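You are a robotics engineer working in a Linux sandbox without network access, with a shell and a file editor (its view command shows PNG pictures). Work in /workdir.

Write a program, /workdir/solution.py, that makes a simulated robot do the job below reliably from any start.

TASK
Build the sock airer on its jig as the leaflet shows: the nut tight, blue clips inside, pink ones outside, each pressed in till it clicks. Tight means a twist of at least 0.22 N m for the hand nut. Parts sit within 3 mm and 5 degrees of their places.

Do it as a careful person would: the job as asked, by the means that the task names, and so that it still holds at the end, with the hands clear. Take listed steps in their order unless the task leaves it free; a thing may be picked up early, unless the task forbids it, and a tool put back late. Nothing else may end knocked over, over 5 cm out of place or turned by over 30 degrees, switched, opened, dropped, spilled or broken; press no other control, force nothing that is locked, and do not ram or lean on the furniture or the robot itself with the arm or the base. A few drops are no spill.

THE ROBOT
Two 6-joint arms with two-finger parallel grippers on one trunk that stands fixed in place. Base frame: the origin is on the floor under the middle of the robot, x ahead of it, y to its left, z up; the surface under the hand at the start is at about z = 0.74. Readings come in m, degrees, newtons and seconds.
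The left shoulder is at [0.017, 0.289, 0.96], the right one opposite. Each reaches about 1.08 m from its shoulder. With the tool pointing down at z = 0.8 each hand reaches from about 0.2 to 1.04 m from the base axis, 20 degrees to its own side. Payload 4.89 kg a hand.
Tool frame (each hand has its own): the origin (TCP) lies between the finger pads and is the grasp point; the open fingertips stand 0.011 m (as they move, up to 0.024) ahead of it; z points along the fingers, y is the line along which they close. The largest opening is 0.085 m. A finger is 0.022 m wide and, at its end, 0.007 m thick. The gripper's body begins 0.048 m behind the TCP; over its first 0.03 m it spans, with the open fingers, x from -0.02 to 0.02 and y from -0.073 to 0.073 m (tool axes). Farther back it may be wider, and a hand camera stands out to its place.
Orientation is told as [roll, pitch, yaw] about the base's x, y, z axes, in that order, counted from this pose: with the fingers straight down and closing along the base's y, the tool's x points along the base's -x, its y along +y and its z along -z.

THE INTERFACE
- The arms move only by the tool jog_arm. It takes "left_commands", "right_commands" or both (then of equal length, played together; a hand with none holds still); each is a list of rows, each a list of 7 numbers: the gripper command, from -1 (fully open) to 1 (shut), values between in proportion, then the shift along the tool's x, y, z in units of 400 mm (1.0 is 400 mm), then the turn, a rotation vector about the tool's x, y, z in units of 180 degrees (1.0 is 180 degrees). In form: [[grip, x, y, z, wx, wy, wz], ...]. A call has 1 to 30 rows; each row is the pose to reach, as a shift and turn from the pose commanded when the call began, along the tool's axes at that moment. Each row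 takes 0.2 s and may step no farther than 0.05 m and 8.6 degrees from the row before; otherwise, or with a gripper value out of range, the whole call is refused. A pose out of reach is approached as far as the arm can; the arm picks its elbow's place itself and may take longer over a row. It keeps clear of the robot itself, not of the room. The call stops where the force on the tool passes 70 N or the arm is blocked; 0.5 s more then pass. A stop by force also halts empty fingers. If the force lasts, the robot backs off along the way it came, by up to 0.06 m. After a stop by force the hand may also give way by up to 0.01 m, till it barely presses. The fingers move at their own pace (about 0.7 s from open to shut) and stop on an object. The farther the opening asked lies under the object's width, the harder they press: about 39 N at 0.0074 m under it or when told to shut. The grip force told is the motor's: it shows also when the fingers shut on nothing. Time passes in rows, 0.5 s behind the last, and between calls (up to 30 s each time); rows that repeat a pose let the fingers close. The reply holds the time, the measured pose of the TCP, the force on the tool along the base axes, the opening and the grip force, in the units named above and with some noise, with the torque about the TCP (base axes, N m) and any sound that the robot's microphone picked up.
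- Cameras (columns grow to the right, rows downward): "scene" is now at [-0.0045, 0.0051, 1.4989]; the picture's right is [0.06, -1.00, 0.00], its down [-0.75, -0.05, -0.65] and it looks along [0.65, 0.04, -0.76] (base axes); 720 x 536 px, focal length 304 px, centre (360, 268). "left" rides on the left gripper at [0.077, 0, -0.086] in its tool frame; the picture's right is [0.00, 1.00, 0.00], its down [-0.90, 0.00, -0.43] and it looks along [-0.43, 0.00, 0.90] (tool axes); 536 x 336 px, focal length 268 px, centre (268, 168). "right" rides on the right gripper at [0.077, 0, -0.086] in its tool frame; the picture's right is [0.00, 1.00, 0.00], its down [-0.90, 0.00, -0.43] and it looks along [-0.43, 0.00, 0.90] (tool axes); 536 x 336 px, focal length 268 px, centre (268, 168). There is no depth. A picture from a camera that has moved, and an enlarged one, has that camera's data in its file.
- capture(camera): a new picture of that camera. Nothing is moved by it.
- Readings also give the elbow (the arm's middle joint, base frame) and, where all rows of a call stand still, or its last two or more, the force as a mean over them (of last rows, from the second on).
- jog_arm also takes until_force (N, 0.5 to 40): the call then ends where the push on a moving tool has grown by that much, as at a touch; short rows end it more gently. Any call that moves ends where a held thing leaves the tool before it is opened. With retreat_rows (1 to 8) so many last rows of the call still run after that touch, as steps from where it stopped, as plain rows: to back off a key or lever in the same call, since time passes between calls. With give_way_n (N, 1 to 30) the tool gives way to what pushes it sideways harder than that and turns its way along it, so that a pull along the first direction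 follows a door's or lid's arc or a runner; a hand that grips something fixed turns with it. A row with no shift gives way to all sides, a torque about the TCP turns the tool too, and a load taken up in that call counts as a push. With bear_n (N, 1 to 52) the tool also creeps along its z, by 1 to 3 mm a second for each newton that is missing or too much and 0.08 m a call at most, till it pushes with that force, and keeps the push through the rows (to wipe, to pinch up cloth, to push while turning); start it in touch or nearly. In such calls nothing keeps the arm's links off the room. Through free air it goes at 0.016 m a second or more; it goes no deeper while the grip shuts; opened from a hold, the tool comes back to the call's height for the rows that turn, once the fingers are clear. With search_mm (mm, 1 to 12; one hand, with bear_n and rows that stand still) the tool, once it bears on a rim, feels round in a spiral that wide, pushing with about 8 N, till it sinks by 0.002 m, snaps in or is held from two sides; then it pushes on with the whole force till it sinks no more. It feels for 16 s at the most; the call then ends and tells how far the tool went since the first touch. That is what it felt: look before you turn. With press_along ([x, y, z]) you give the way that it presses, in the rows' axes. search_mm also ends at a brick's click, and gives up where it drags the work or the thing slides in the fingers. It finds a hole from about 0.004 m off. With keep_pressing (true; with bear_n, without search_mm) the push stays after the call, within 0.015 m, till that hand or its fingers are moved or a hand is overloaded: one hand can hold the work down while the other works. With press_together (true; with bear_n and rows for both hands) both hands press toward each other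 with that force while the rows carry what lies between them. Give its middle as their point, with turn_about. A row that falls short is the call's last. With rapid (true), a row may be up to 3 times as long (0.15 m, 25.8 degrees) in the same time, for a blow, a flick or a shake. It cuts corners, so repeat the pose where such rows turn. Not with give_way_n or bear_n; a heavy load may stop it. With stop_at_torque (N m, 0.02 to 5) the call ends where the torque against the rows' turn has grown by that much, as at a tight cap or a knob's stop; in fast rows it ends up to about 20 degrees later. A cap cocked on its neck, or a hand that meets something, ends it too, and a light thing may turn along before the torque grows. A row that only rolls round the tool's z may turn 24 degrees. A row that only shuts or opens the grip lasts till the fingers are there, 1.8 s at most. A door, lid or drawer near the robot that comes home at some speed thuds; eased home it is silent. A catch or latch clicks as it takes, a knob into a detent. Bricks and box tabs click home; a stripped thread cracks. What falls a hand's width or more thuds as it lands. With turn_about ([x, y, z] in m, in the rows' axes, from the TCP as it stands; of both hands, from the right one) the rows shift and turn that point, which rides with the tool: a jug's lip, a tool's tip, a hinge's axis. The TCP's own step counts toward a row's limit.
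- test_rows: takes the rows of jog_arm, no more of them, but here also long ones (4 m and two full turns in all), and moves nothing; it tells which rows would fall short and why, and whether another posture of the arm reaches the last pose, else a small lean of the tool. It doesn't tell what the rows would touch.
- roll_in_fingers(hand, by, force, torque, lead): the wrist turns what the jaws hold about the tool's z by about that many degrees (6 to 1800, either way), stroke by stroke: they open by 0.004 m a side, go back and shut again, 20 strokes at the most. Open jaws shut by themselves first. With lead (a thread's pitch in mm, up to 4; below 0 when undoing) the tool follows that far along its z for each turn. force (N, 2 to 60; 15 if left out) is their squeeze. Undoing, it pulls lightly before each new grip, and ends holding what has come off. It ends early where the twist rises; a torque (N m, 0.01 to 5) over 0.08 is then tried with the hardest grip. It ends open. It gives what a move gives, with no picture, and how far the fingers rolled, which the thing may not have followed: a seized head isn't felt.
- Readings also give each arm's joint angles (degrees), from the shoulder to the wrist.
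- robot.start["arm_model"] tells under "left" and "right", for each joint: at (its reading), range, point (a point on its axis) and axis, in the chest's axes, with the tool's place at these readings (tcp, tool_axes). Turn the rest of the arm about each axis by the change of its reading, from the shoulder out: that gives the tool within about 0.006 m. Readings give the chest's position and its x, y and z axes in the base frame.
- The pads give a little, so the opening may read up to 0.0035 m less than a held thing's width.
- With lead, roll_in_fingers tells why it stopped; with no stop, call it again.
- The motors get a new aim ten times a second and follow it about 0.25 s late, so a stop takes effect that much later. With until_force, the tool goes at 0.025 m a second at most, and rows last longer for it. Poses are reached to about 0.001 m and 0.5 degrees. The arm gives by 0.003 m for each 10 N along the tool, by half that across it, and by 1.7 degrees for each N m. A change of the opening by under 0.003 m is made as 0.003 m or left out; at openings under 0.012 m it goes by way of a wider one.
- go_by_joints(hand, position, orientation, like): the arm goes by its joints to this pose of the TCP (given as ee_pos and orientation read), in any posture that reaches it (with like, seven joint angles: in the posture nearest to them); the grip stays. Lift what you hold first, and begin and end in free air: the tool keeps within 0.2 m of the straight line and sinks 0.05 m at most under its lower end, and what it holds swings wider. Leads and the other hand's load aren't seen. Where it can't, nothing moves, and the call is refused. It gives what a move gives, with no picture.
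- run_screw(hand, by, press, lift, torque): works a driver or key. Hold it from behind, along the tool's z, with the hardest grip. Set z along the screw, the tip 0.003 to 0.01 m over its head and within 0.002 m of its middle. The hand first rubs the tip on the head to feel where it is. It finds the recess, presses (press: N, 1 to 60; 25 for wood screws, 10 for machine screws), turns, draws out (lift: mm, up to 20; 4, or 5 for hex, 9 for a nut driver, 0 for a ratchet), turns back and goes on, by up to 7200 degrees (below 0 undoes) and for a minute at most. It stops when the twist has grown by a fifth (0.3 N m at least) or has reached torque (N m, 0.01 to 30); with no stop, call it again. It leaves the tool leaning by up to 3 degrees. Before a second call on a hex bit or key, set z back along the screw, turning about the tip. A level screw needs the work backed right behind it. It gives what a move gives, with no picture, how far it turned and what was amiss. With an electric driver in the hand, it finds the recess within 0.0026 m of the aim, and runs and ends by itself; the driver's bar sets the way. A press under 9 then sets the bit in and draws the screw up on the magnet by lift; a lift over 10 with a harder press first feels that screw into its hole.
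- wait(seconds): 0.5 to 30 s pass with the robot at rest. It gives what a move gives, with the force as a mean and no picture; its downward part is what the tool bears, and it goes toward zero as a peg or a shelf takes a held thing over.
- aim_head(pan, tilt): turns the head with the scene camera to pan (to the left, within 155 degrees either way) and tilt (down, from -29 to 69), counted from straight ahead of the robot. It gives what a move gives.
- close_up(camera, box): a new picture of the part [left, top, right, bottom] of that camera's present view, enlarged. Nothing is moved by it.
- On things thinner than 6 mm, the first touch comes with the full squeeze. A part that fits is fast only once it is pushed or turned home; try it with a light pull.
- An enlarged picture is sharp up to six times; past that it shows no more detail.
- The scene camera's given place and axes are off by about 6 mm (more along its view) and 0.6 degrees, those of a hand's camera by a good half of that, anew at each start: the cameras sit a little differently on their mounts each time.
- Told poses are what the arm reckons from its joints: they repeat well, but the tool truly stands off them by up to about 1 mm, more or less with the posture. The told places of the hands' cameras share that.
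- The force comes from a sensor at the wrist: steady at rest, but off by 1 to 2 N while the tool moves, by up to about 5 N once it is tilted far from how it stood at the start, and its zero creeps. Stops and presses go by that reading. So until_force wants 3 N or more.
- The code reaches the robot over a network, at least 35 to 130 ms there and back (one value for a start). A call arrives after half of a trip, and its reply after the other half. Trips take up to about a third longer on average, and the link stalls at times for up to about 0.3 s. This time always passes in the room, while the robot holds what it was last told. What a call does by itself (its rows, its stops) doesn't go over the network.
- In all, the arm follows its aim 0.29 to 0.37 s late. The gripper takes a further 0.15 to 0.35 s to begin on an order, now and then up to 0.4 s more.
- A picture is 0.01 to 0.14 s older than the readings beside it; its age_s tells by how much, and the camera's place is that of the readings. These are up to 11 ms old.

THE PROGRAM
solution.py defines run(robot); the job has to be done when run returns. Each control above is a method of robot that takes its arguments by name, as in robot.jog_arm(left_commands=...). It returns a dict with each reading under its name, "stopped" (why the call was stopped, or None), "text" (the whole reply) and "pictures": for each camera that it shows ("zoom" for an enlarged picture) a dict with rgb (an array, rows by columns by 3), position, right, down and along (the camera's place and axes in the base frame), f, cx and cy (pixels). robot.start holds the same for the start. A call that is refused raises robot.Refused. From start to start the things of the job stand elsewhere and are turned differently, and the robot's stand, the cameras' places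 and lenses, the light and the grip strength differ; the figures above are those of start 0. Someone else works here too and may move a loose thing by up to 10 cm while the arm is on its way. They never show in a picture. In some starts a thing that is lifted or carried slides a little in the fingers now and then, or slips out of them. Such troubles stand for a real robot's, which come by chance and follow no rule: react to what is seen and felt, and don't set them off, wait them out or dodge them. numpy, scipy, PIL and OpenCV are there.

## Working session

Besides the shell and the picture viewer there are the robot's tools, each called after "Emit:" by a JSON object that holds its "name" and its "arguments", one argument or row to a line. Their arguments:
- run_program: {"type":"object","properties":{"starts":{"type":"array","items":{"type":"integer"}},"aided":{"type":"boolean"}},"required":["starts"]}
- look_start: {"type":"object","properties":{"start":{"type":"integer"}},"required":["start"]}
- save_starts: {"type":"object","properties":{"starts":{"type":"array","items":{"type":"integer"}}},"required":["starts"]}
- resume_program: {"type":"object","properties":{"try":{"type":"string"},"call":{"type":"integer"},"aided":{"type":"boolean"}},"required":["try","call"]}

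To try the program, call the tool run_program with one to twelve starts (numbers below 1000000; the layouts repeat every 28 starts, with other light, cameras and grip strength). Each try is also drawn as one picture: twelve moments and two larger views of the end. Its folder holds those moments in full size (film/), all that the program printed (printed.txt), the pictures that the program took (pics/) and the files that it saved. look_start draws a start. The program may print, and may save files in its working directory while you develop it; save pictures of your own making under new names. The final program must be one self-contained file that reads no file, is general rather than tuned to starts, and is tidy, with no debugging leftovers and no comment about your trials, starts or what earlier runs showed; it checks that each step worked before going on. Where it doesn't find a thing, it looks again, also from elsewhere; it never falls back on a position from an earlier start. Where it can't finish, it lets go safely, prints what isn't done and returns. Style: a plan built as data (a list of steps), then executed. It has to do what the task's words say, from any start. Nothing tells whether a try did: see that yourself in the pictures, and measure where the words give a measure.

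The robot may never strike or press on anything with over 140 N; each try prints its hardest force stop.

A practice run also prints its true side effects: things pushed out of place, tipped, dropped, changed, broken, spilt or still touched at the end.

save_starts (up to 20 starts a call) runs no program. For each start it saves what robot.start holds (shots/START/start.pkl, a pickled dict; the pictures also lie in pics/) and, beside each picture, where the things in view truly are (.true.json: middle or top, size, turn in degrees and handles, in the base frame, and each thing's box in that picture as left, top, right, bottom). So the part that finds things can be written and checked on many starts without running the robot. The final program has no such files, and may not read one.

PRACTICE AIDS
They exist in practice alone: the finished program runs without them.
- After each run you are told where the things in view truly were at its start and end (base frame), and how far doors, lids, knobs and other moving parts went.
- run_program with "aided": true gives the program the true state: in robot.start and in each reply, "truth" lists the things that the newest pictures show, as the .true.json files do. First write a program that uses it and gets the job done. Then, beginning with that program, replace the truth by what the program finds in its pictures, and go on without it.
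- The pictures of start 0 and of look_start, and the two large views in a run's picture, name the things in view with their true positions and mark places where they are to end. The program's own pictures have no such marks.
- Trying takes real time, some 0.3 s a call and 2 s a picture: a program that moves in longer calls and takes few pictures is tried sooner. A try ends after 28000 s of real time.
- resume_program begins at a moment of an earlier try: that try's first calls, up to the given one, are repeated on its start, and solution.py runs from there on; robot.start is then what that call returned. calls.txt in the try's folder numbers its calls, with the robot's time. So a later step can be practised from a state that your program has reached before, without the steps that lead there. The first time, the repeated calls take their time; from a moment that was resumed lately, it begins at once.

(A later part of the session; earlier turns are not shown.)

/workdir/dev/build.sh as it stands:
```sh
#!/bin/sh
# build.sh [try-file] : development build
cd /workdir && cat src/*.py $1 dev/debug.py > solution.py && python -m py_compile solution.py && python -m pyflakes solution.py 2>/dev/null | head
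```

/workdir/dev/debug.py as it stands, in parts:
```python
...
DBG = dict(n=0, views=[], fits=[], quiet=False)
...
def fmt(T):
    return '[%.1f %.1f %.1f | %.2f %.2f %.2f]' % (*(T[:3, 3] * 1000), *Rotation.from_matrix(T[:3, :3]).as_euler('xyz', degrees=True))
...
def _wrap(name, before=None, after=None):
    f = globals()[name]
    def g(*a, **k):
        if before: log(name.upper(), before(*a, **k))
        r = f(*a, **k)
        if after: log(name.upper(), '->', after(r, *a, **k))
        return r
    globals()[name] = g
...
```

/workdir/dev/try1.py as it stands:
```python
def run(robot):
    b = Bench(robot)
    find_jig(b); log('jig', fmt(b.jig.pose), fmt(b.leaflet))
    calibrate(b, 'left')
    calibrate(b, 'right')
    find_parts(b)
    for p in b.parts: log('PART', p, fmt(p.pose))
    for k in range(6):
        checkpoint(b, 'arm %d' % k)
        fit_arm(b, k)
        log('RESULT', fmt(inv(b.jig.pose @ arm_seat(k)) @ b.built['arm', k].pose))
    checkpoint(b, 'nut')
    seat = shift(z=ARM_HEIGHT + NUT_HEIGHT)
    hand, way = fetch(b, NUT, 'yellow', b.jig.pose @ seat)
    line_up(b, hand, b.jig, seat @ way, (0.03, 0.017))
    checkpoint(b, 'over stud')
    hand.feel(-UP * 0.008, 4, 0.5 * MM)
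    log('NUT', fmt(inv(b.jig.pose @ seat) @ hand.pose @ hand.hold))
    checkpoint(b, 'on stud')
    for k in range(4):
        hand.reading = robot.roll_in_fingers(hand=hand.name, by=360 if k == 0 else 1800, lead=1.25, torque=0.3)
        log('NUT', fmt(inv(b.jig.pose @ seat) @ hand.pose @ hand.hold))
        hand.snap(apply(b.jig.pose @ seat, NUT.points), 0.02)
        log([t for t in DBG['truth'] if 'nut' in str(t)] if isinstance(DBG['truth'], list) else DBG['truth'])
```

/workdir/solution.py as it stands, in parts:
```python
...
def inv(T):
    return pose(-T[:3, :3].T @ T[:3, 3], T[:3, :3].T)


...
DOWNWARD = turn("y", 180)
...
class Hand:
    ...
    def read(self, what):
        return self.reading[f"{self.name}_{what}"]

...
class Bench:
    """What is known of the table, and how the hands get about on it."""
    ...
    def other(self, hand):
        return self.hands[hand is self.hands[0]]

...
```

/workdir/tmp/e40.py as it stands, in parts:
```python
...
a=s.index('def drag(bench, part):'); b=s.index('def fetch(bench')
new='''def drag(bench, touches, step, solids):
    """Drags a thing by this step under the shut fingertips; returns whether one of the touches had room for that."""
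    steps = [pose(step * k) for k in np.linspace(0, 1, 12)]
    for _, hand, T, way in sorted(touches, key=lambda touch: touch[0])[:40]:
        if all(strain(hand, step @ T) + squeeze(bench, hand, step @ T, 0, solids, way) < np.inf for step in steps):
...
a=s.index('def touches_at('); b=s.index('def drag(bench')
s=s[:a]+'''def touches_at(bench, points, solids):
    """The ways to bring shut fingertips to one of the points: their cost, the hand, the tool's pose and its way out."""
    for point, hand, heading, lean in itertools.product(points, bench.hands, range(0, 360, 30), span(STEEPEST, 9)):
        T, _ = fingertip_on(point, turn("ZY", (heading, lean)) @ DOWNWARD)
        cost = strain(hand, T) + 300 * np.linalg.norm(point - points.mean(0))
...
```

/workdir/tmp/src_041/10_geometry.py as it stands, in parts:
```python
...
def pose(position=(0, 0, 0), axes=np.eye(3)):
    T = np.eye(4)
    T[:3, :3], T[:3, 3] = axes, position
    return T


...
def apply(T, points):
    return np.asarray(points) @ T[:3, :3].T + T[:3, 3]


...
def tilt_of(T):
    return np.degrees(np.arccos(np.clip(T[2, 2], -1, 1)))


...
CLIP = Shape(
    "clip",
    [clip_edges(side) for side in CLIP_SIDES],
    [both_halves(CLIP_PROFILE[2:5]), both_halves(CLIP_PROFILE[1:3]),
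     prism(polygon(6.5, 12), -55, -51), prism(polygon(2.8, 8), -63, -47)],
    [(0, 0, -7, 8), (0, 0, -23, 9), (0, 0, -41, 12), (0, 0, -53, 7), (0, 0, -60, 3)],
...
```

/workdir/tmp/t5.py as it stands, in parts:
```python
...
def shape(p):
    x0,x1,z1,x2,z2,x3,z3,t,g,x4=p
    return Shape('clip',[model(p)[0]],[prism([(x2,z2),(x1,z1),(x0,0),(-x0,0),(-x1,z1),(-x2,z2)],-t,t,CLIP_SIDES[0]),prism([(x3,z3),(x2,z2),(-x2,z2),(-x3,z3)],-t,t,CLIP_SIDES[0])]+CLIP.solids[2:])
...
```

View /workdir/tmp/e1.png

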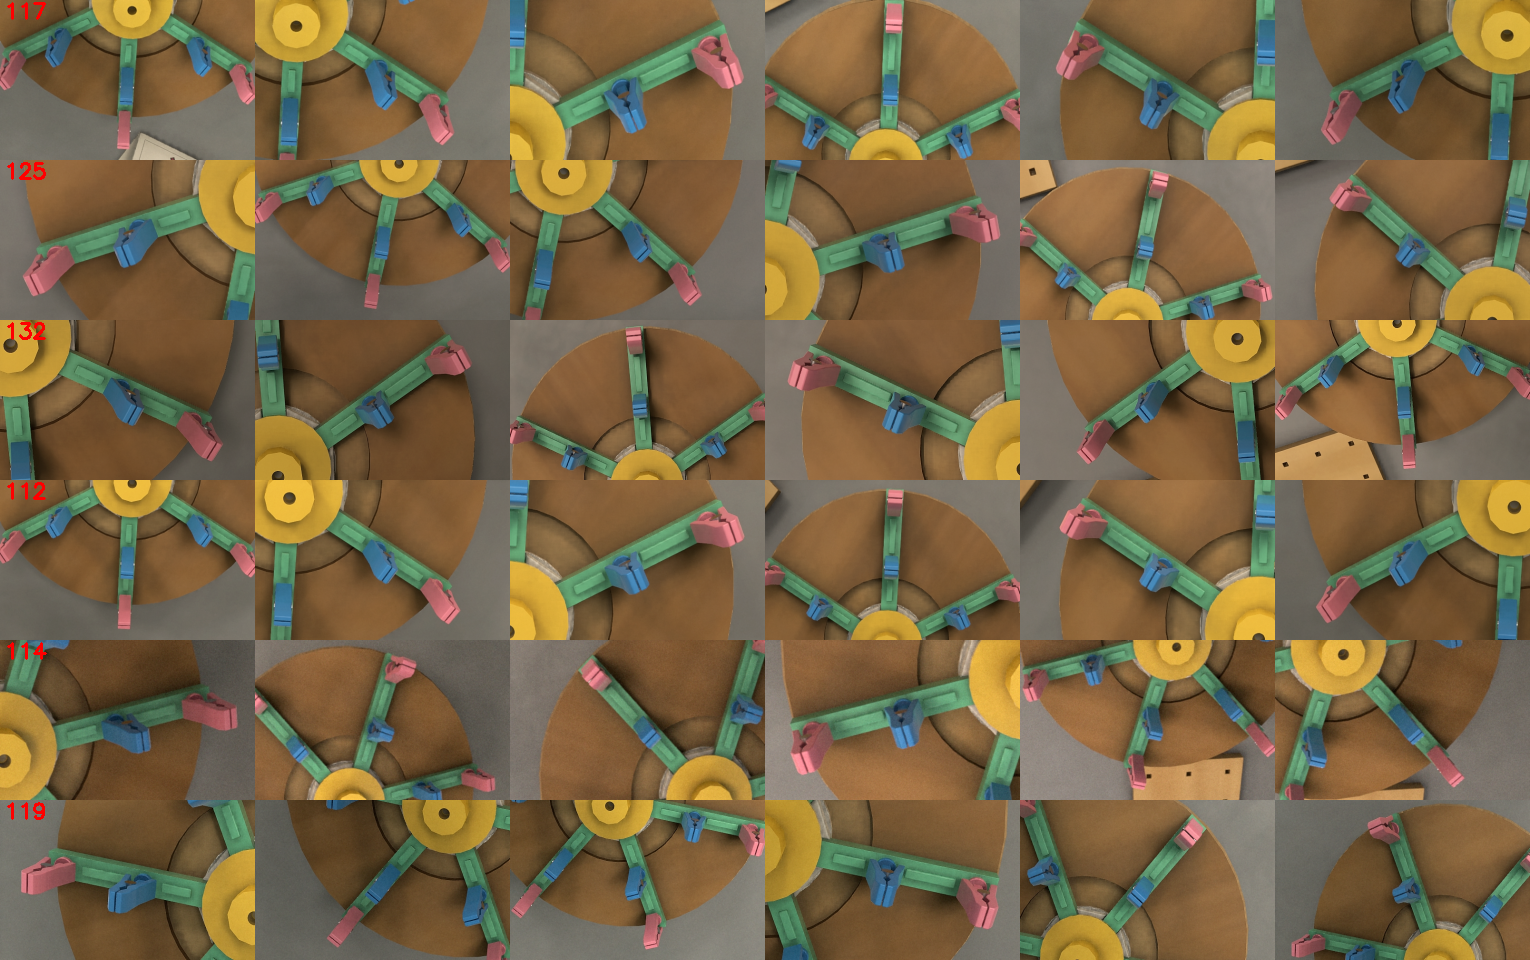

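View /workdir/tmp/e2.png

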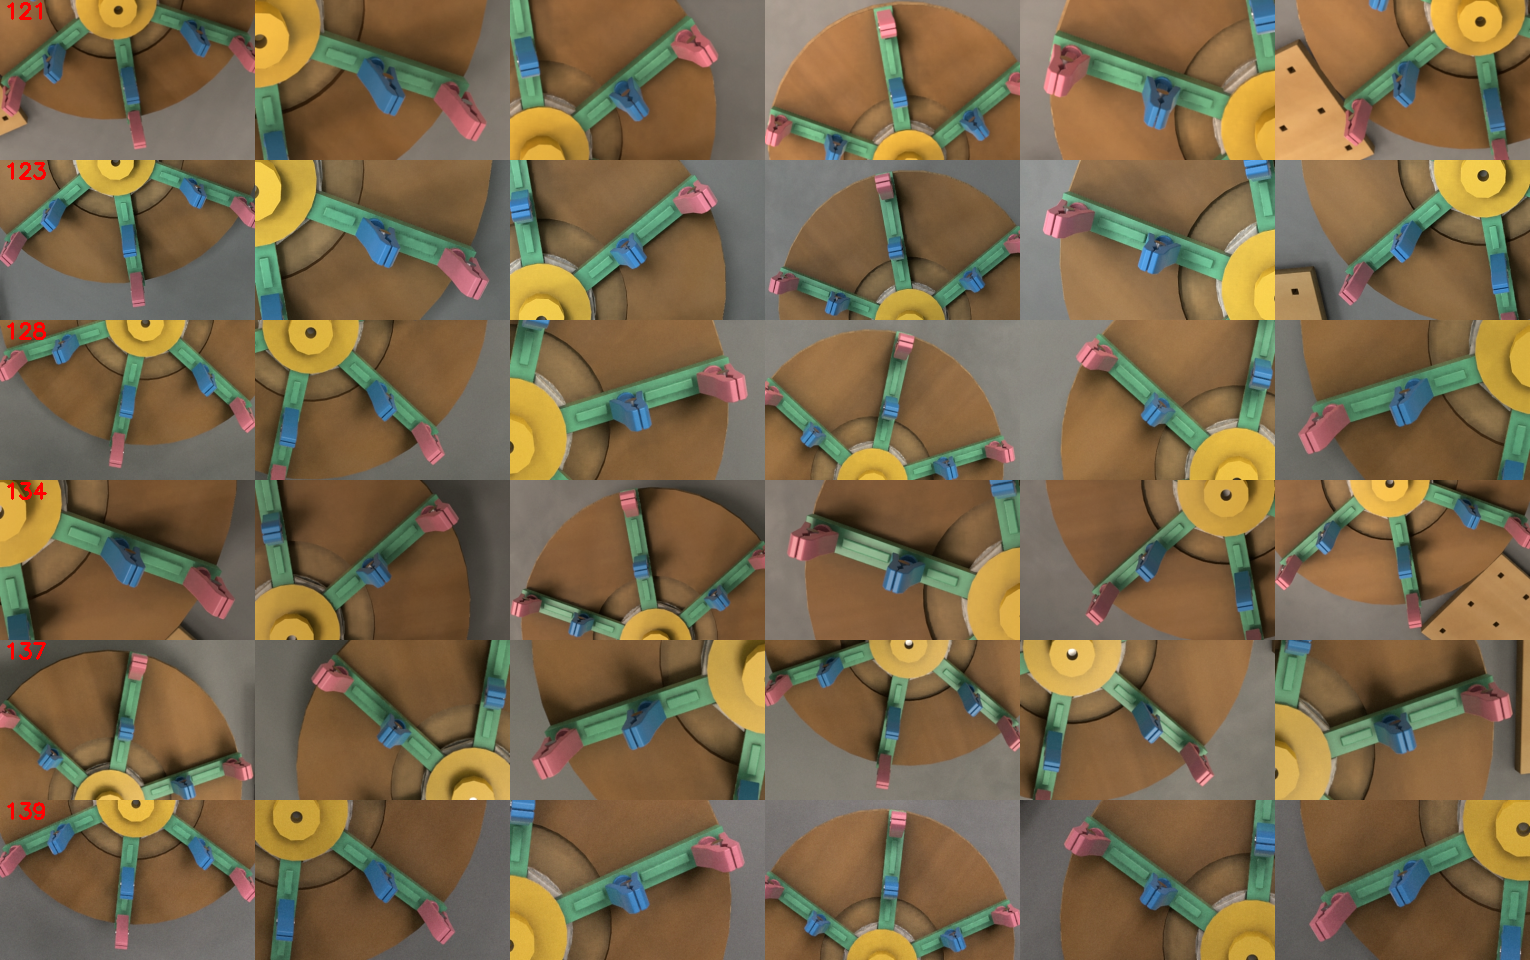

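```bash
cd /workdir && ls runs/041_start114/pics | grep -c png; head -3 runs/041_start114/calls.txt | cut -c1-400; awk 'NR>=425 && NR<=600' runs/041_start114/calls.txt | cut -c1-110 | awk '{printf "%s | ", $0} END{print ""}' | sed 's/jog_arm/j/g; s/  */ /g' | cut -c1-5000; ls runs/041_start114/pics | grep png | sed -n 75,135p | tr '\n' ' '
```

```text
171
1 1.2 s aim_head
2 4.6 s jog_arm
3 7.7 s jog_arm
425 1027.1 s j | 426 1028.0 s j | 427 1030.2 s j | 428 1031.2 s j | 429 1032.1 s j | 430 1033.1 s j | 431 1034.0 s j | 432 1034.9 s j | 433 1037.2 s j | 434 1038.1 s j | 435 1039.1 s j | 436 1041.4 s j | 437 1042.3 s j | 438 1043.3 s j | 439 1045.6 s j | 440 1046.5 s j | 441 1047.5 s j | 442 1048.4 s j | 443 1050.9 s j | 444 1051.8 s j | 445 1053.2 s j | 446 1054.4 s j | 447 1054.5 s close_up | 448 1055.7 s j | 449 1056.9 s j | 450 1057.8 s j | 451 1059.4 s j | 452 1060.3 s j | 453 1061.2 s j | 454 1063.6 s j | 455 1064.5 s j | 456 1065.5 s j | 457 1067.7 s j | 458 1068.6 s j | 459 1069.6 s j | 460 1070.5 s j | 461 1072.5 s j | 462 1073.5 s j | 463 1074.4 s j | 464 1075.3 s j | 465 1076.3 s j | 466 1077.2 s j | 467 1079.5 s j | 468 1080.4 s j | 469 1081.3 s j | 470 1082.3 s j | 471 1083.2 s j | 472 1084.2 s j | 473 1086.4 s j | 474 1087.3 s j | 475 1088.3 s j | 476 1090.5 s j | 477 1091.5 s j | 478 1092.4 s j | 479 1094.7 s j | 480 1095.7 s j | 481 1096.6 s j | 482 1097.5 s j | 483 1099.8 s j | 484 1100.8 s j | 485 1101.7 s j | 486 1104.0 s j | 487 1104.9 s j | 488 1105.9 s j | 489 1106.8 s j | 490 1108.9 s j | 491 1109.9 s j | 492 1110.8 s j | 493 1111.7 s j | 494 1113.7 s j | 495 1114.7 s j | 496 1115.6 s j | 497 1117.9 s j | 498 1118.8 s j | 499 1119.8 s j | 500 1120.7 s j | 501 1121.6 s j | 502 1122.6 s j | 503 1125.0 s j | 504 1126.0 s j | 505 1126.9 s j | 506 1127.8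 s j | 507 1128.8 s j | 508 1129.7 s j | 509 1131.8 s j | 510 1132.8 s j | 511 1133.7 s j | 512 1136.0 s j | 513 1136.9 s j | 514 1137.8 s j | 515 1140.1 s j | 516 1141.0 s j | 517 1142.0 s j | 518 1144.1 s j | 519 1145.1 s j | 520 1146.0 s j | 521 1148.4 s j | 522 1149.4 s j | 523 1150.3 s j | 524 1152.4 s j | 525 1153.4 s j | 526 1154.3 s j | 527 1156.5 s j | 528 1157.5 s j | 529 1158.4 s j | 530 1159.4 s j | 531 1161.5 s j | 532 1162.5 s j | 533 1163.4 s j | 534 1164.3 s j | 535 1165.3 s j | 536 1167.5 s j | 537 1168.4 s j | 538 1169.3 s j | 539 1171.4 s j | 540 1172.3 s j | 541 1173.3 s j | 542 1175.4 s j | 543 1176.3 s j | 544 1177.3 s j | 545 1179.5 s j | 546 1180.5 s j | 547 1181.4 s j | 548 1183.8 s j | 549 1184.7 s j | 550 1185.6 s j | 551 1186.6 s j | 552 1187.5 s j | 553 1188.5 s j | 554 1190.6 s j | 555 1191.6 s j | 556 1192.5 s j | 557 1193.5 s j | 558 1194.4 s j | 559 1197.1 s j | 560 1198.0 s j | 561 1199.0 s j | 562 1201.6 s j | 563 1202.5 s j | 564 1205.2 s j | 565 1206.1 s j | 566 1207.1 s j | 567 1209.4 s j | 568 1210.3 s j | 569 1211.3 s j | 570 1212.2 s j | 571 1214.5 s j | 572 1215.4 s j | 573 1216.3 s j | 574 1217.3 s j | 575 1219.6 s j | 576 1220.6 s j | 577 1221.5 s j | 578 1223.6 s j | 579 1224.5 s j | 580 1225.5 s j | 581 1227.7 s j | 582 1228.7 s j | 583 1229.6 s j | 584 1231.8 s j | 585 1232.8 s j | 586 1234.1 s j | 587 1235.2 s wait | 588 1236.2 s wait | 589 1243.2 s j | 590 1245.6 s j | 591 1245.6 s close_up | 592 1246.8 s j | 593 1248.0 s j | 594 1248.9 s j | 595 1249.9 s j | 596 1251.0 s j | 597 1258.1 s j | 598 1261.4 s j | 599 1262.5 s wait | 600 1263.5 s wait | 
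349_zoom.png 355_zoom.png 364_zoom.png 373_zoom.png 384_zoom.png 391_zoom.png 401_zoom.png 408_zoom.png 418_zoom.png 426_zoom.png 436_zoom.png 442_zoom.png 451_zoom.png 460_zoom.png 467_zoom.png 498_zoom.png 646_zoom.png 658_right.png 662_zoom.png 664_zoom.png 666_zoom.png 668_zoom.png 670_zoom.png 674_zoom.png 680_zoom.png 683_zoom.png 693_zoom.png 702_zoom.png 708_right.png 710_zoom.png 712_zoom.png 714_zoom.png 716_zoom.png 718_zoom.png 721_zoom.png 727_zoom.png 730_zoom.png 739_zoom.png 748_zoom.png 756_zoom.png 762_right.png 764_zoom.png 766_zoom.png 768_zoom.png 770_zoom.png 772_zoom.png 775_zoom.png 783_zoom.png 786_zoom.png 796_zoom.png 805_zoom.png 811_zoom.png 822_zoom.png 823_zoom.png 824_zoom.png 825_zoom.png 826_zoom.png 827_zoom.png 828_zoom.png 831_zoom.png 842_zoom.png 
```

```bash
cd /workdir && python - <<'EOF'
import cv2,numpy as np
ims=[]
for n in '451_zoom 460_zoom 467_zoom 498_zoom 646_zoom 658_right 674_zoom 680_zoom 683_zoom 693_zoom 702_zoom 708_right 721_zoom 727_zoom 730_zoom 739_zoom 748_zoom 756_zoom 783_zoom 786_zoom 796_zoom'.split():
    im=cv2.imread(f'runs/041_start114/pics/{n}.png'); im=cv2.resize(im,(480,301)); cv2.putText(im,n,(4,18),0,0.6,(0,0,255),2); ims.append(im)
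cv2.imwrite('tmp/a.png',np.vstack([np.hstack(ims[k:k+3]) for k in range(0,21,3)]))
EOF
```

```text
(no output)
```

View /workdir/tmp/a.png

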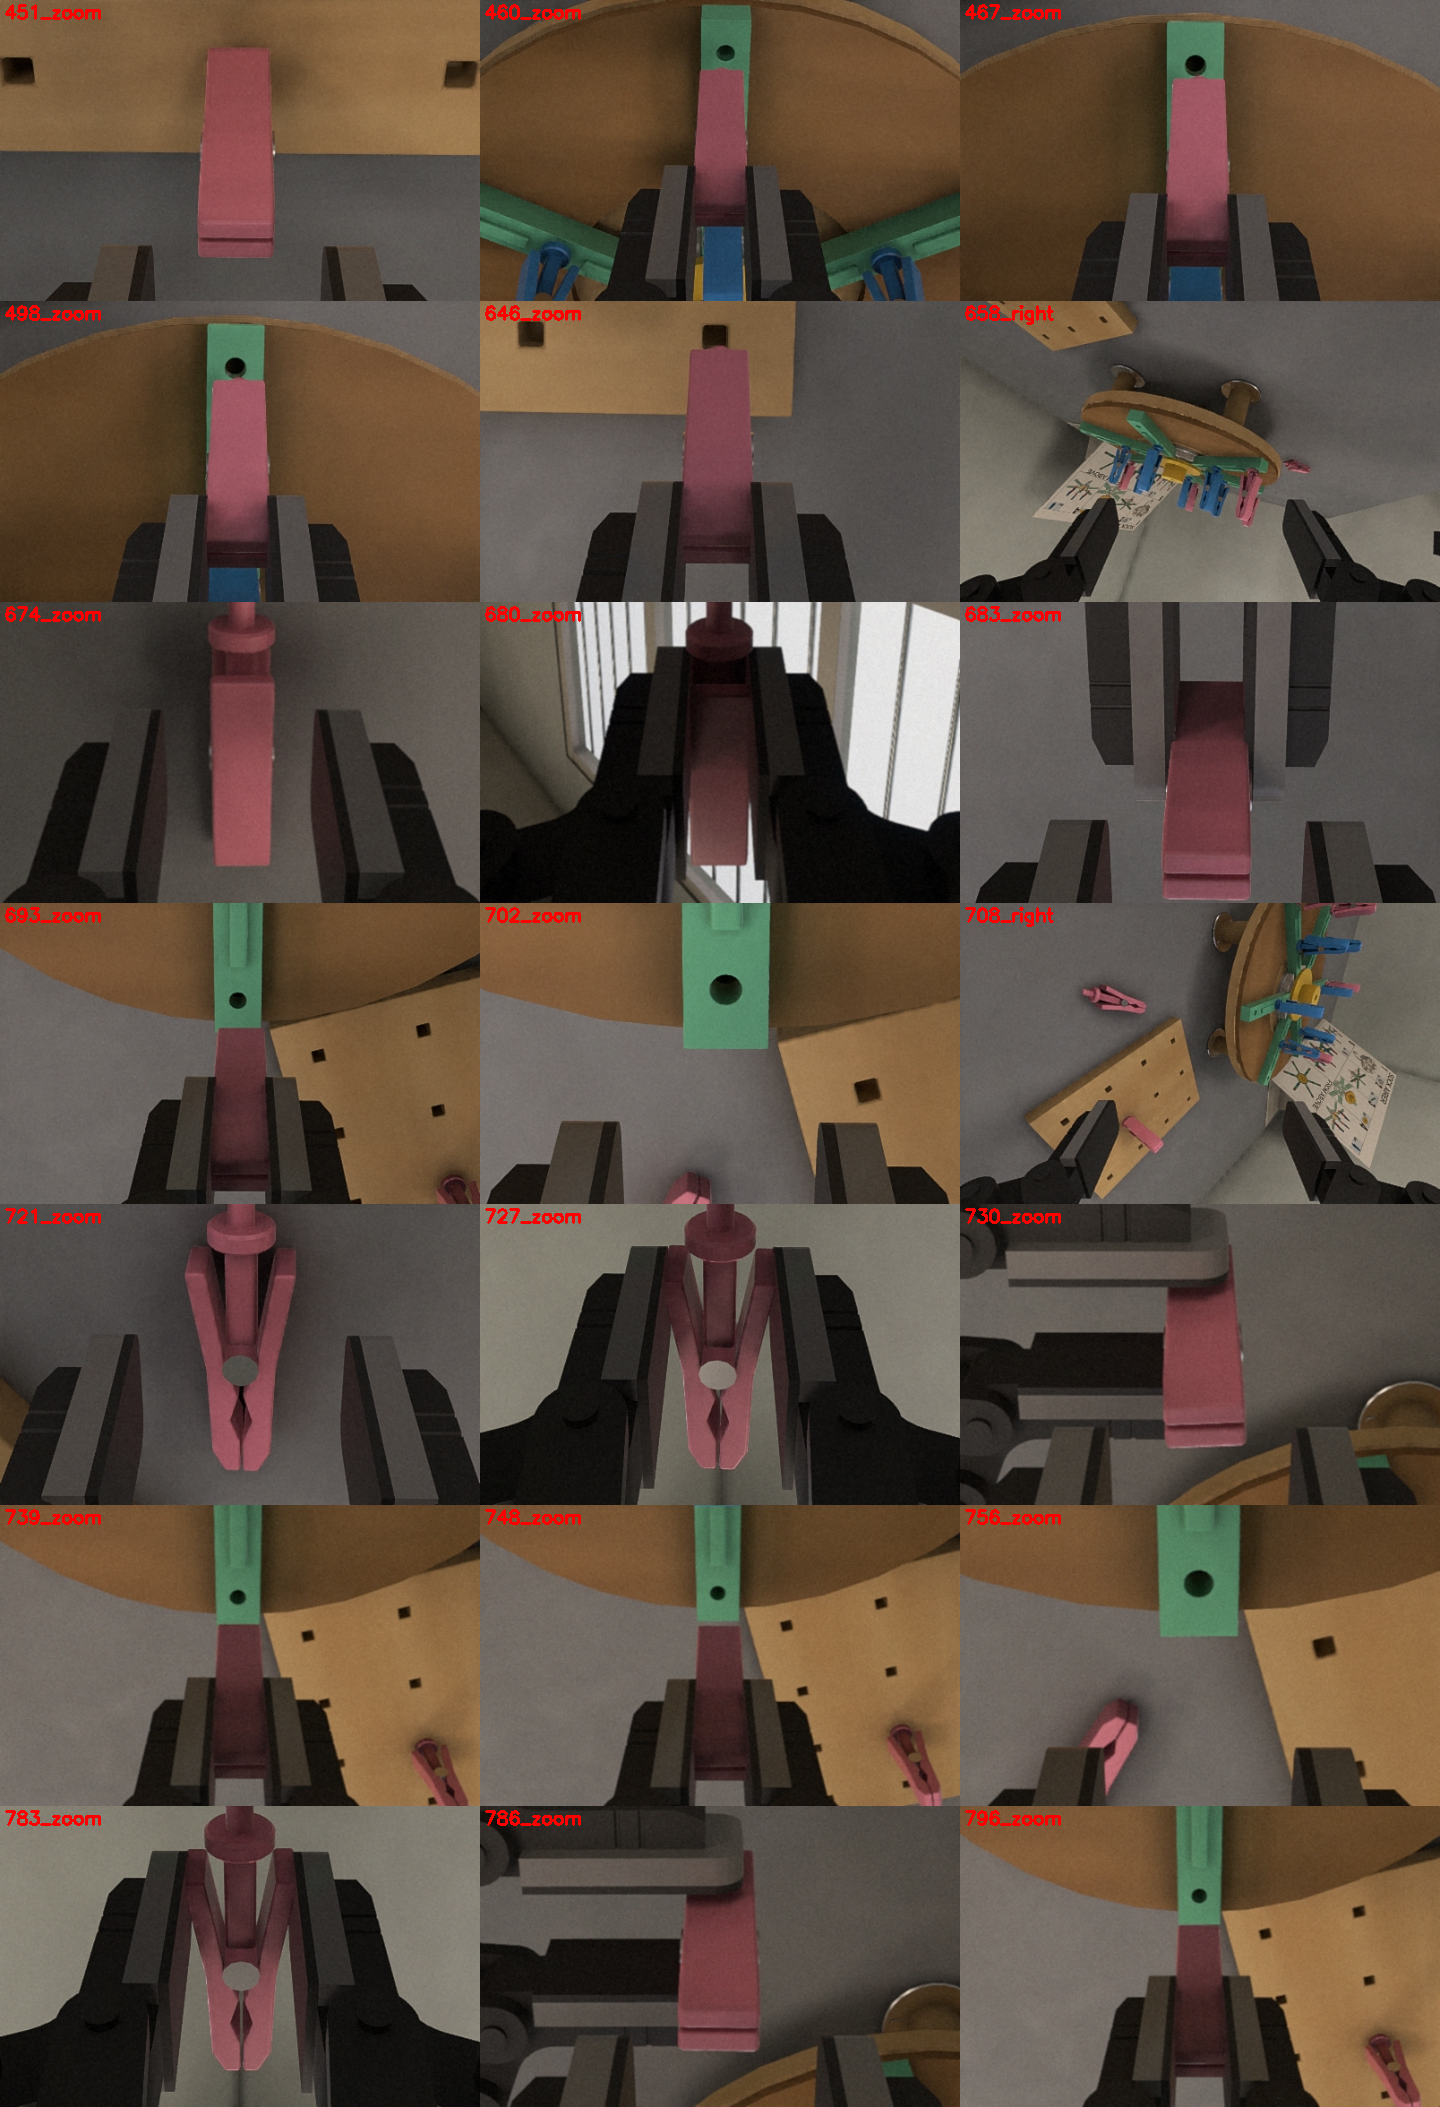

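```bash
cd /workdir && cat >> dev/debug.py <<'EOF'
def _held_truth(h):
    c = apply(h.load_pose, (0, 0, -0.0315 if h.load.shape is CLIP else -0.005))
    ts = sorted(DBG.get('truth') or [], key=lambda t: np.linalg.norm(t['centre'] - c))[:1]
    for t in ts:
        return 'err(tool) %s tilt true %s est %.1f foot err %.1f' % (1000 * (t['centre'] - c) @ h.pose[:3, :3], t.get('tilt'), tilt_of(h.load_pose), 1000 * (t['foot_top_z'][0] - apply(h.load_pose, h.load.shape.key)[2]))
_wrap('measure_hold', after=lambda r, h, *a: _held_truth(h))
EOF
dev/build.sh
```

```text
(no output)
```

Emit:
{"name": "run_program", "arguments": {
  "starts": [114],
  "aided": true
}}

```text
start 114: the program ran to its end; ended at 1098 s after 471 calls; force stops 0; side effects: none; picture: runs/042_start114/film.png
truly, at the start (base frame, m): airer arm middle [0.782, 0.242, 0.747], turned -33.0 degrees; airer arm middle [0.818, 0.489, 0.747], turned 16.0 degrees; airer arm middle [0.644, 0.389, 0.747], turned -83.0 degrees; airer arm middle [0.785, 0.346, 0.747], turned -25.0 degrees; airer arm middle [0.762, 0.438, 0.747], turned 2.0 degrees; airer arm middle [0.578, 0.133, 0.747], turned -119.0 degrees; sock clip middle [0.956, -0.239, 0.778], turned 17.0 degrees; sock clip middle [0.906, -0.254, 0.778], turned 17.0 degrees; sock clip middle [0.843, -0.225, 0.778], turned 17.0 degrees; sock clip middle [0.943, -0.195, 0.778], turned 17.0 degrees; sock clip middle [0.817, -0.137, 0.778], turned 17.0 degrees; sock clip middle [0.83, -0.181, 0.778], turned 17.0 degrees; sock clip middle [0.866, -0.122, 0.778], turned 17.0 degrees; sock clip middle [0.893, -0.21, 0.778], turned 17.0 degrees; sock clip middle [0.93, -0.151, 0.778], turned 17.0 degrees; sock clip middle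 [0.88, -0.166, 0.778], turned 17.0 degrees
truly, at the end (base frame, m): airer arm middle [0.846, 0.09, 0.825], turned 30.0 degrees; airer arm middle [0.845, 0.009, 0.825], turned -30.0 degrees; airer arm middle [0.705, 0.009, 0.825], turned -150.0 degrees; airer arm middle [0.706, 0.091, 0.825], turned 150.0 degrees; airer arm middle [0.775, -0.031, 0.825], turned -90.0 degrees; airer arm middle [0.776, 0.131, 0.825], turned 90.0 degrees; sock clip middle [0.843, 0.01, 0.854], turned -30.0 degrees; sock clip middle [0.775, -0.028, 0.854], turned 90.0 degrees; sock clip middle [0.843, 0.088, 0.854], turned 30.0 degrees; sock clip middle [0.707, 0.011, 0.854], turned 30.0 degrees; sock clip middle [0.776, 0.128, 0.854], turned 90.0 degrees; sock clip middle [0.708, 0.089, 0.854], turned -30.0 degrees; sock clip middle [0.89, 0.115, 0.854], turned 30.0 degrees; sock clip middle [0.89, -0.017, 0.854], turned -30.0 degrees; sock clip middle [0.774, -0.082, 0.854], turned 90.0 degrees; sock clip middle [0.661, -0.016, 0.854], turned 30.0 degrees
The airer is built.
```

```bash
cd /workdir && grep "MEASURE_HOLD -> err\|MOUNT" runs/042_start114/log.txt | cut -c1-140; python - <<'EOF'
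import glob,os
calls=[int(l.split()[0]) for l in open('runs/041_start114/calls.txt') if 'close_up' in l or 'capture' in l]
pics=sorted(os.path.basename(p) for p in glob.glob('runs/041_start114/pics/*.png'))
pics=[p for p in pics if not p.startswith('000')]
print(len(calls),len(pics))
print([(c,p[:3]) for c,p in zip(calls,pics) if 440<int(p[:3])<810])
EOF
cat src/20_vision.py
```

```text
MOUNT jig [775.0 49.8 818.1 | 0.00 0.00 30.23] err [-1.4 -1.7 5.2 | 0.12 -0.24 -0.08] 7
MOUNT jig [775.1 49.7 817.4 | 0.00 0.00 30.24] err [-1.4 -2.4 5.8 | 0.03 -0.24 -0.08] 7
MOUNT jig [775.4 50.4 817.3 | 0.00 0.00 30.17] err [0.0 -3.3 -2.2 | 0.08 -0.38 -0.29] 7
MOUNT jig [775.4 50.4 817.6 | 0.00 0.00 30.16] err [0.1 -3.0 -2.4 | 0.11 -0.39 -0.28] 7
MEASURE_HOLD -> err(tool) [-0.14  0.25 -0.63] tilt true 2 est 1.4 foot err -3.7
MEASURE_HOLD -> err(tool) [-0.74  0.26 -1.07] tilt true 1 est 0.8 foot err -1.6
MEASURE_HOLD -> err(tool) [-0.51 -0.28 -0.47] tilt true 1 est 0.1 foot err -0.6
MEASURE_HOLD -> err(tool) [ 0.    0.02 -0.18] tilt true 0 est 0.1 foot err 0.3
MEASURE_HOLD -> err(tool) [0.24 0.33 0.01] tilt true 0 est 0.3 foot err 0.3
MEASURE_HOLD -> err(tool) [-1.06  0.47 -0.18] tilt true 1 est 0.3 foot err -1.1
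MEASURE_HOLD -> err(tool) [152.87  76.    71.42] tilt true 0 est 1.1 foot err 44.7
MEASURE_HOLD -> err(tool) [-68.25 -40.27  57.36] tilt true 0 est 0.5 foot err -45.1
MEASURE_HOLD -> err(tool) [0.65 0.14 0.27] tilt true 1 est 0.3 foot err 0.1
MEASURE_HOLD -> err(tool) [ 0.71 -0.27 -0.33] tilt true 1 est 0.3 foot err 0.7
MEASURE_HOLD -> err(tool) [0.44 0.13 0.31] tilt true 0 est 0.3 foot err 0.2
MEASURE_HOLD -> err(tool) [ 0.84  0.38 -0.14] tilt true 0 est 0.2 foot err 0.6
MEASURE_HOLD -> err(tool) [-0.05  0.13 -0.9 ] tilt true 1 est 0.3 foot err 0.4
MEASURE_HOLD -> err(tool) [-0.27 -0.08 -0.31] tilt true 1 est 0.2 foot err -0.1
MEASURE_HOLD -> err(tool) [-0.25 -0.51 -0.83] tilt true 0 est 0.3 foot err 0.1
MEASURE_HOLD -> err(tool) [-0.62  0.11 -0.85] tilt true 0 est 0.4 foot err -0.1
MEASURE_HOLD -> err(tool) [-43.32   0.03  21.09] tilt true 0 est 0.5 foot err -33.9
MEASURE_HOLD -> err(tool) [-50.31   1.42  38.44] tilt true 0 est 0.2 foot err -33.6
MEASURE_HOLD -> err(tool) [0.15 0.23 0.47] tilt true 0 est 0.2 foot err 0.0
MEASURE_HOLD -> err(tool) [ 0.81  0.74 -0.36] tilt true 0 est 0.1 foot err -0.2
MEASURE_HOLD -> err(tool) [ 0.52 -0.52 -0.65] tilt true 0 est 0.3 foot err -0.0
168 168
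[(392, '442'), (401, '451'), (409, '460'), (416, '467'), (447, '498'), (591, '646'), (603, '658'), (607, '662'), (609, '664'), (611, '666'), (613, '668'), (615, '670'), (618, '674'), (624, '680'), (627, '683'), (637, '693'), (646, '702'), (651, '708'), (653, '710'), (655, '712'), (657, '714'), (659, '716'), (661, '718'), (664, '721'), (670, '727'), (673, '730'), (682, '739'), (690, '748'), (698, '756'), (704, '762'), (706, '764'), (708, '766'), (710, '768'), (712, '770'), (714, '772'), (717, '775'), (724, '783'), (727, '786'), (737, '796'), (746, '805')]
# ---------------------------------------------------------------- pictures

COLOURS = {  # what has to be positive, given log(red / green) and log(blue / green) with the table's grey at zero
    "green": lambda a, b: (-0.22 - a, 0.02 + 0.2 * a - b),
    "blue": lambda a, b: (-0.25 - a, b - 0.17),
    "pink": lambda a, b: (a - 0.28, b + 0.13),
    "yellow": lambda a, b: (a + 0.05, -0.21 - 0.6 * np.maximum(a, 0.1) - 0.5 * b),
    "wood": lambda a, b: (a - 0.1, -0.2 - b, 0.42 + 1.2 * a + b),
    None: lambda a, b: (np.ones(a.shape),),
}


def chroma(rgb):
    logs = np.log(rgb + 4.0)
    return np.stack([logs[..., 0] - logs[..., 1], logs[..., 2] - logs[..., 1]], -1)


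def grey_of(picture):
    """The camera's colour cast, from the greyish middle of a picture."""
    rgb = cv2.blur(picture["rgb"].astype(np.float32), (5, 5))
    rgb = rgb[len(rgb) // 8:len(rgb) * 2 // 3]
    tint = chroma(rgb)
    return np.median(tint[(rgb.min(2) > 30) & (np.abs(tint).max(2) < 0.3)], 0)


def lookup(image, pixels):
    pixels = pixels.astype(np.float32)
    return cv2.remap(image, pixels[..., 0], pixels[..., 1], cv2.INTER_LINEAR)


class View:
    """A picture, the pose of its camera and the solids that may stand in its way."""

    def __init__(self, picture, grey, camera=None, blockers=()):
        axes = np.array([picture["right"], picture["down"], picture["along"]]).T
        self.told = pose(picture["position"], Rotation.from_matrix(axes).as_matrix())
        self.camera = self.told if camera is None else camera
        self.f, self.centre = picture["f"], np.array([picture["cx"], picture["cy"]]) - 0.5
        self.image = cv2.GaussianBlur(picture["rgb"].astype(np.float32), (0, 0), 0.8)
        self.grey, self.blockers = grey, list(blockers)

    def behind(self, solids):
        """The same view with more in its way."""
        view = copy.copy(self)
        view.blockers = self.blockers + solids
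        return view

    def project(self, points, camera=None):
        local = apply(inv(self.camera if camera is None else camera), points)
        return self.centre + self.f * local[..., :2] / np.maximum(local[..., 2:], 1e-3)

    def on_level(self, pixels, z):
        """Where the rays through these pixels meet the level z."""
        rays = np.c_[(pixels - self.centre) / self.f, np.ones(len(pixels))] @ self.camera[:3, :3].T
        return self.camera[:3, 3] + rays * (z - self.camera[2, 3]) / np.minimum(rays[:, 2:], -1e-3)

    def within(self, pixels, margin=5):
        return ((pixels > margin) & (pixels < np.array(self.image.shape[1::-1]) - margin - 1)).all(-1)

    def scale(self, points):
        """Pixels to the metre at these points."""
        return self.f / np.maximum(apply(inv(self.camera), points)[..., 2], 1e-3)

    def has_colour(self, rgb, colour, leeway=0.13):
        """Where the colour shows; the leeway allows for gloss and blur."""
        tint = chroma(rgb) - self.grey
        return np.min(COLOURS[colour](tint[..., 0], tint[..., 1]), 0) > -leeway

    def mask(self, colour):
        return (self.has_colour(self.image, colour, 0) & (self.image.max(2) > 18)).astype(np.float32)

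    def shows(self, points):
        return self.within(self.project(points)) & ~hidden(points, self.camera[:3, 3], self.blockers)

    def edges(self, shape, T):
        """The shape's edge samples that this view shows: points, directions, ways out, creases."""
        E, eye = shape.edges, apply(inv(T), self.camera[:3, 3])
        sight = unit(eye - E[:, :3])
        face, wall = (E[:, 6:9] * sight).sum(1), (E[:, 9:12] * sight).sum(1)
        world = apply(T, E[:, :3])
        wide = wall * E[:, 12] * self.scale(world) > 4
        keep = np.where(wall > 0, wide | (face <= 0) & (E[:, 12] == 0), face > 0)
        keep &= self.shows(world) & ~hidden(E[:, :3], eye, shape.solids, 0.3 * MM)
        out = np.where(face[:, None] > 0, E[:, 9:12], E[:, 6:9])
        crease = (face > 0) & (wall > 0) & (E[:, 6:9] @ T[2, :3] > 0.7)
        return E[keep, :3], E[keep, 3:6], out[keep], crease[keep]

    def normals(self, T, points, along, out):
        """Pixels and outward picture normals of edge samples, for one pose or for a stack of them."""
        pixels, ahead, beyond = (self.project(p @ T[..., :3, :3].swapaxes(-1, -2) + T[..., None, :3, 3])
                                 for p in (points, points + along * 1e-4, points + out * 1e-4))
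        normals = unit(ahead - pixels)[..., ::-1] * (1, -1)
        return pixels, normals * np.sign(((beyond - pixels) * normals).sum(-1, keepdims=True))

    def best_of(self, shape, colour, poses, slack):
        """Of many like poses, the one whose edges lie within slack of the strongest contrasts."""
        unblocked, poses, scores = copy.copy(self), np.asarray(poses), []
        unblocked.blockers = []
        points, along, out, _ = unblocked.edges(shape, poses[len(poses) // 2])
        if len(points) < 8:
            return poses[len(poses) // 2]
        reach = max(2.0, slack * self.scale(poses[0][:3, 3]))
        for first in range(0, len(poses), 500):
            pixels, normals = self.normals(poses[first:first + 500], points, along, out)
            inner, outer = (lookup(self.image, pixels + normals * side) for side in (-reach, reach))
            contrast = np.linalg.norm(inner - outer, axis=2) / (np.linalg.norm(inner, axis=2) + 20)
            scores += list((contrast.clip(0, 0.3) * self.has_colour(inner, colour) * self.within(pixels, reach)).sum(1))
        return poses[np.argmax(scores)]

    def match(self, shape, colour, T, slack):
        """Picture edges near the shape's: model points, pixels, normals, and how many were sought."""
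        points, along, out, crease = self.edges(shape, T)
        if not len(points):
            return points, np.zeros((0, 2)), np.zeros((0, 2)), 0
        pixels, normals = self.normals(T, points, along, out)
        reach = max(3, int(slack * self.scale(apply(T, points)).mean()))
        steps = np.arange(-reach - 3, reach + 4)
        line = pixels[:, None] + normals[:, None] * steps[:, None]
        beside = normals[:, None, ::-1] * (1, -1)
        profile = np.mean([lookup(self.image, line + beside * k) for k in (-1.5, 0, 1.5)], 0)
        change = profile[:, 3:-1] - profile[:, 1:-3]
        slope = np.linalg.norm(change, axis=2)
        before, peak, after = slope[:, :-2], slope[:, 1:-1], slope[:, 2:]
        valid = (peak > before) & (peak >= after) & (peak > 4 + slope.min(1)[:, None]) & self.within(line[:, 3:-3], 3)
        valid &= self.has_colour(profile[:, :-6], colour) & ~(crease[:, None] & (change[:, 1:-1].sum(2) > 0))
        score = valid * peak * np.exp(-(steps[3:-3] / reach) ** 2)
        found = np.flatnonzero(score.max(1) > 0)
        at = found, score.argmax(1)[found]
        offset = steps[3:-3][at[1]] + 0.5 * (before[at] - after[at]) / (before[at] - 2 * peak[at] + after[at])
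        return points[found], pixels[found] + normals[found] * offset[:, None], normals[found], len(points)

    def misses(self, matches, T, camera=None):
        """How far, in pixels, matched edges lie from those of the shape at T."""
        points, pixels, normals, _ = matches
        return ((self.project(apply(T, points), camera) - pixels) * normals).sum(1)

    def plan(self, colour, z):
        """The colour's mask laid on the level z, as a map of the table."""
        grid = np.dstack([*MAP, np.full(MAP[0].shape, z)])
        plan = lookup(self.mask(colour), self.project(grid).clip(-9, 9999))
        plan[plan > 0] *= self.shows(grid[plan > 0])
        return plan


CELL = 2 * MM
MAP = np.meshgrid(np.arange(0.2, 1.3, CELL), np.arange(-0.8, 0.9, CELL))


def on_map(cells):
    return np.array([MAP[0][0, 0], MAP[1][0, 0]]) + np.asarray(cells) * CELL


def softened(misses, soft):
    """Residuals whose squares make a Cauchy loss, so that stray edges count little."""
    return np.sign(misses) * soft * np.sqrt(np.log1p((misses / soft) ** 2))


def fit(views, shape, colour, T, play, slack=2.5 * MM, anchor=None):
    """The pose near T that fits the views, and the share of its edges that were seen.

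    play tells how far each of the six coordinates may be expected to lie from the anchor, in mm and degrees.
    """
    anchor = T if anchor is None else anchor
    play = np.asarray(play) * (MM, MM, MM, 1, 1, 1)
    x = twist(inv(anchor) @ T) / play
    scale = np.mean([view.scale(T[:3, 3]) for view in views])

    def misses(v):
        moved = anchor @ nudge(v * play)
        return np.concatenate([view.misses(found, moved) for view, found in zip(views, matches)])

    for share in (1, 0.7, 0.4, 0.3, 0.2, 0.2):
        matches = [view.match(shape, colour, T, slack * share) for view in views]
        if len(misses(x)) < 12:
            return T, 0.0
        soft = max(0.7, 0.3 * slack * share * scale)
        x = least_squares(lambda v: np.r_[softened(misses(v), soft), v], x, method="lm", max_nfev=60).x
        T = anchor @ nudge(x * play)
    return T, (np.abs(misses(x)) < max(1.2, 0.15 * slack * scale)).sum() / sum(found[3] for found in matches)


def best_seen(fits):
    return max(fits, key=lambda found: found[1], default=(None, 0.0))


def play_on(normal, slide, swing, stiff=0.01):
    """The play of a thing that can slide and swing on a plane; normal is in the thing's axes."""
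    across = np.arange(3) == np.abs(normal).argmax()
    return np.r_[np.where(across, stiff, slide), np.where(across, swing, stiff)]


def spread(T, xs=(0,), ys=(0,), zs=(0,), pitches=(0,), yaws=(0,)):
    """A grid of poses round T, in mm and degrees along its own axes."""
    grid = np.array(list(itertools.product(xs, ys, zs, (0,), pitches, yaws)), float)
    poses = np.tile(np.eye(4), (len(grid), 1, 1))
    poses[:, :3, 3], poses[:, :3, :3] = grid[:, :3] * MM, Rotation.from_rotvec(grid[:, 3:], degrees=True).as_matrix()
    return T @ poses


def span(reach, step):
    return np.arange(-reach, reach + step / 2, step)


def spot_jig(view, z):
    """The middle of the wooden disc with the pale hub in it, or None."""
    radius = np.hypot(*np.meshgrid(span(0.15, CELL), span(0.15, CELL)))
    ring, hub = (radius > 0.048) & (radius < 0.13), radius < 0.04
    score = cv2.filter2D(view.plan("wood", z), -1, (ring / ring.sum() - hub / hub.sum()).astype(np.float32))
    _, best, _, cell = cv2.minMaxLoc(score)
    return np.r_[on_map(cell), z] if best > 0.45 else None


def spot_leaflet(view, places, yaws, slack):
    """Of these places and turns, the pose at which the leaflet's outline is lighter inside than outside, or None."""
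    paper = np.log(cv2.morphologyEx(view.image.mean(2), cv2.MORPH_CLOSE, np.ones((7, 7))) + 5)
    found, best = None, 0.6
    for yaw in yaws:
        outline, out = (apply(turn("z", yaw), LEAFLET.edges[:, k:k + 3]) for k in (0, 9))
        inner, outer = (lookup(paper, view.project(places[:, None] + outline + out * side)) for side in (-slack, slack))
        score = ((inner - outer) / 0.15).clip(-1, 1).mean(1)
        if score.max() > best:
            found, best = pose(places[score.argmax()]) @ turn("z", yaw), score.max()
    return found


def spot_blotches(plan):
    """The places at which a map holds something of a part's size, the largest first."""
    solid = cv2.morphologyEx((plan > 0.5).astype(np.uint8), cv2.MORPH_OPEN, np.ones((3, 3)))
    _, _, stats, middles = cv2.connectedComponentsWithStats(solid)
    areas = stats[:, cv2.CC_STAT_AREA]
    return [on_map(middles[k]) for k in np.argsort(-areas)[:10] if 20 < areas[k] < 4000]


def spot_patches(plan, length, width, least=0.5):
    """The places (x, y, yaw) at which a map holds patches of this size."""
    rows, columns = np.nonzero(plan > 0.5)
    if len(rows) * CELL ** 2 < least * length * width:
        return []
    half = int((np.hypot(length, width) / 2 + 0.012) / CELL)
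    corner = np.maximum((columns.min() - half, rows.min() - half), 0)
    plan = plan[corner[1]:rows.max() + half, corner[0]:columns.max() + half].copy()
    grid = np.dstack(np.meshgrid(span(half, 1), span(half, 1))) * CELL
    yaws, kernels, found = np.arange(0, 180, 5), [], []
    for yaw in yaws:
        outside = (np.abs(grid @ turn("z", yaw)[:2, :2]) - (length / 2, width / 2)).max(2)
        inside, round_it = outside < 0, (outside > 0.003) & (outside < 0.012)
        kernels.append((inside / inside.sum() - 0.6 * round_it / round_it.sum()).astype(np.float32))
    while len(found) < 12:
        scores = np.array([cv2.filter2D(plan, -1, kernel, borderType=cv2.BORDER_CONSTANT) for kernel in kernels])
        k, row, column = np.unravel_index(scores.argmax(), scores.shape)
        if scores.max() < least:
            break
        found.append((*on_map(corner + (column, row)), yaws[k]))
        box = cv2.boxPoints(((float(column), float(row)), (length / CELL + 4, width / CELL + 4), float(yaws[k])))
        cv2.fillConvexPoly(plan, box.round().astype(np.int32), 0)
    return found
```

```bash
cd /workdir && pkill -f cover.py; cat > dev/try_side.py <<'EOF'


def run(robot):
    r = robot.capture(camera="scene")
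    b = Bench(robot)
    for h in b.hands: h.reading = robot.wait(seconds=0.5)
    h = min(b.hands, key=lambda h: h.width); o = b.other(h); o.opening = o.width
    print(h.name, fmt(h.pose @ DOWNWARD), h.width)
    for t in r["truth"]:
        if np.linalg.norm(t["centre"] - h.pose[:3, 3]) < 0.06:
            print(t["centre"], t["yaw"], t.get("tilt"), t["foot_top_z"], "in tool", 1000 * apply(inv(h.pose), t["centre"]))
EOF
cat src/*.py dev/try_side.py dev/debug.py > solution.py; python - <<'EOF'
s=open('/workdir/solution.py').read()
s=s.replace('''    b = Bench(robot)
    for h in b.hands''','''    for n in ("left", "right"): robot.start.setdefault("pictures", {})[n] = robot.capture(camera=n)["pictures"][n]
    print(list(robot.start))
    b = Bench(robot)
    for h in b.hands''')
open('/workdir/solution.py','w').write(s)
EOF
```

```text
(no output)
```

Emit:
{"name": "resume_program", "arguments": {
  "try": "041_start114",
  "call": 409,
  "aided": true
}}

```text
start 114: the program ran to its end; ended at 1010 s after 5 calls; force stops 0; side effects: sa pink3 is still touched; picture: runs/043_start114/film.png
truly, at the start (base frame, m): airer arm middle [0.782, 0.242, 0.747], turned -33.0 degrees; airer arm middle [0.818, 0.489, 0.747], turned 16.0 degrees; airer arm middle [0.644, 0.389, 0.747], turned -83.0 degrees; airer arm middle [0.785, 0.346, 0.747], turned -25.0 degrees; airer arm middle [0.762, 0.438, 0.747], turned 2.0 degrees; airer arm middle [0.578, 0.133, 0.747], turned -119.0 degrees; sock clip middle [0.956, -0.239, 0.778], turned 17.0 degrees; sock clip middle [0.906, -0.254, 0.778], turned 17.0 degrees; sock clip middle [0.843, -0.225, 0.778], turned 17.0 degrees; sock clip middle [0.943, -0.195, 0.778], turned 17.0 degrees;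 sock clip middle [0.817, -0.137, 0.778], turned 17.0 degrees; sock clip middle [0.83, -0.181, 0.778], turned 17.0 degrees; sock clip middle [0.866, -0.122, 0.778], turned 17.0 degrees; sock clip middle [0.893, -0.21, 0.778], turned 17.0 degrees; sock clip middle [0.93, -0.151, 0.778], turned 17.0 degrees; sock clip middle [0.88, -0.166, 0.778], turned 17.0 degrees
truly, at the end (base frame, m): airer arm middle [0.844, 0.091, 0.825], turned 31.0 degrees; airer arm middle [0.846, 0.011, 0.825], turned -28.0 degrees; airer arm middle [0.705, 0.008, 0.825], turned -149.0 degrees; airer arm middle [0.704, 0.089, 0.825], turned 152.0 degrees; airer arm middle [0.776, -0.031, 0.825], turned -88.0 degrees; airer arm middle [0.774, 0.131, 0.825], turned 91.0 degrees; sock clip middle [0.843, 0.013, 0.854], turned -28.0 degrees; sock clip middle [0.776, -0.028, 0.854], turned 92.0 degrees; sock clip middle [0.842, 0.09, 0.854], turned 32.0 degrees; sock clip middle [0.708, 0.01, 0.854], turned 32.0 degrees; sock clip middle [0.774, 0.128, 0.854], turned 91.0 degrees; sock clip middle [0.706, 0.088, 0.854], turned -28.0 degrees; sock clip middle [0.888, 0.118, 0.854], turned 32.0 degrees; sock clip middle [0.893, -0.21, 0.778], turned 17.0 degrees; sock clip middle [0.779, -0.082, 0.874], turned 92.0 degrees; sock clip middle [0.661, -0.018, 0.854], turned 31.0 degrees
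['stopped', 'text', 't', 'left_ee_pos', 'left_orientation', 'left_ft_force', 'left_wrist_torque', 'left_grip_width', 'left_finger_force', 'left_joint angles', 'left_elbow', 'right_ee_pos', 'right_orientation', 'right_ft_force', 'right_wrist_torque', 'right_grip_width', 'right_finger_force', 'right_joint angles', 'right_elbow', 'chest position', 'chest axes', 'head pan, tilt', '2.44 times; it has an f, cx and cy of its own', 'truth', 'pictures', 'arm_model']
right [779.7 -83.0 922.7 | 0.20 -5.90 92.40] 0.012
[0.779, -0.082, 0.874] 92.0 0 [0.842, 0.905] in tool [ 3.98  0.49 48.55]
```

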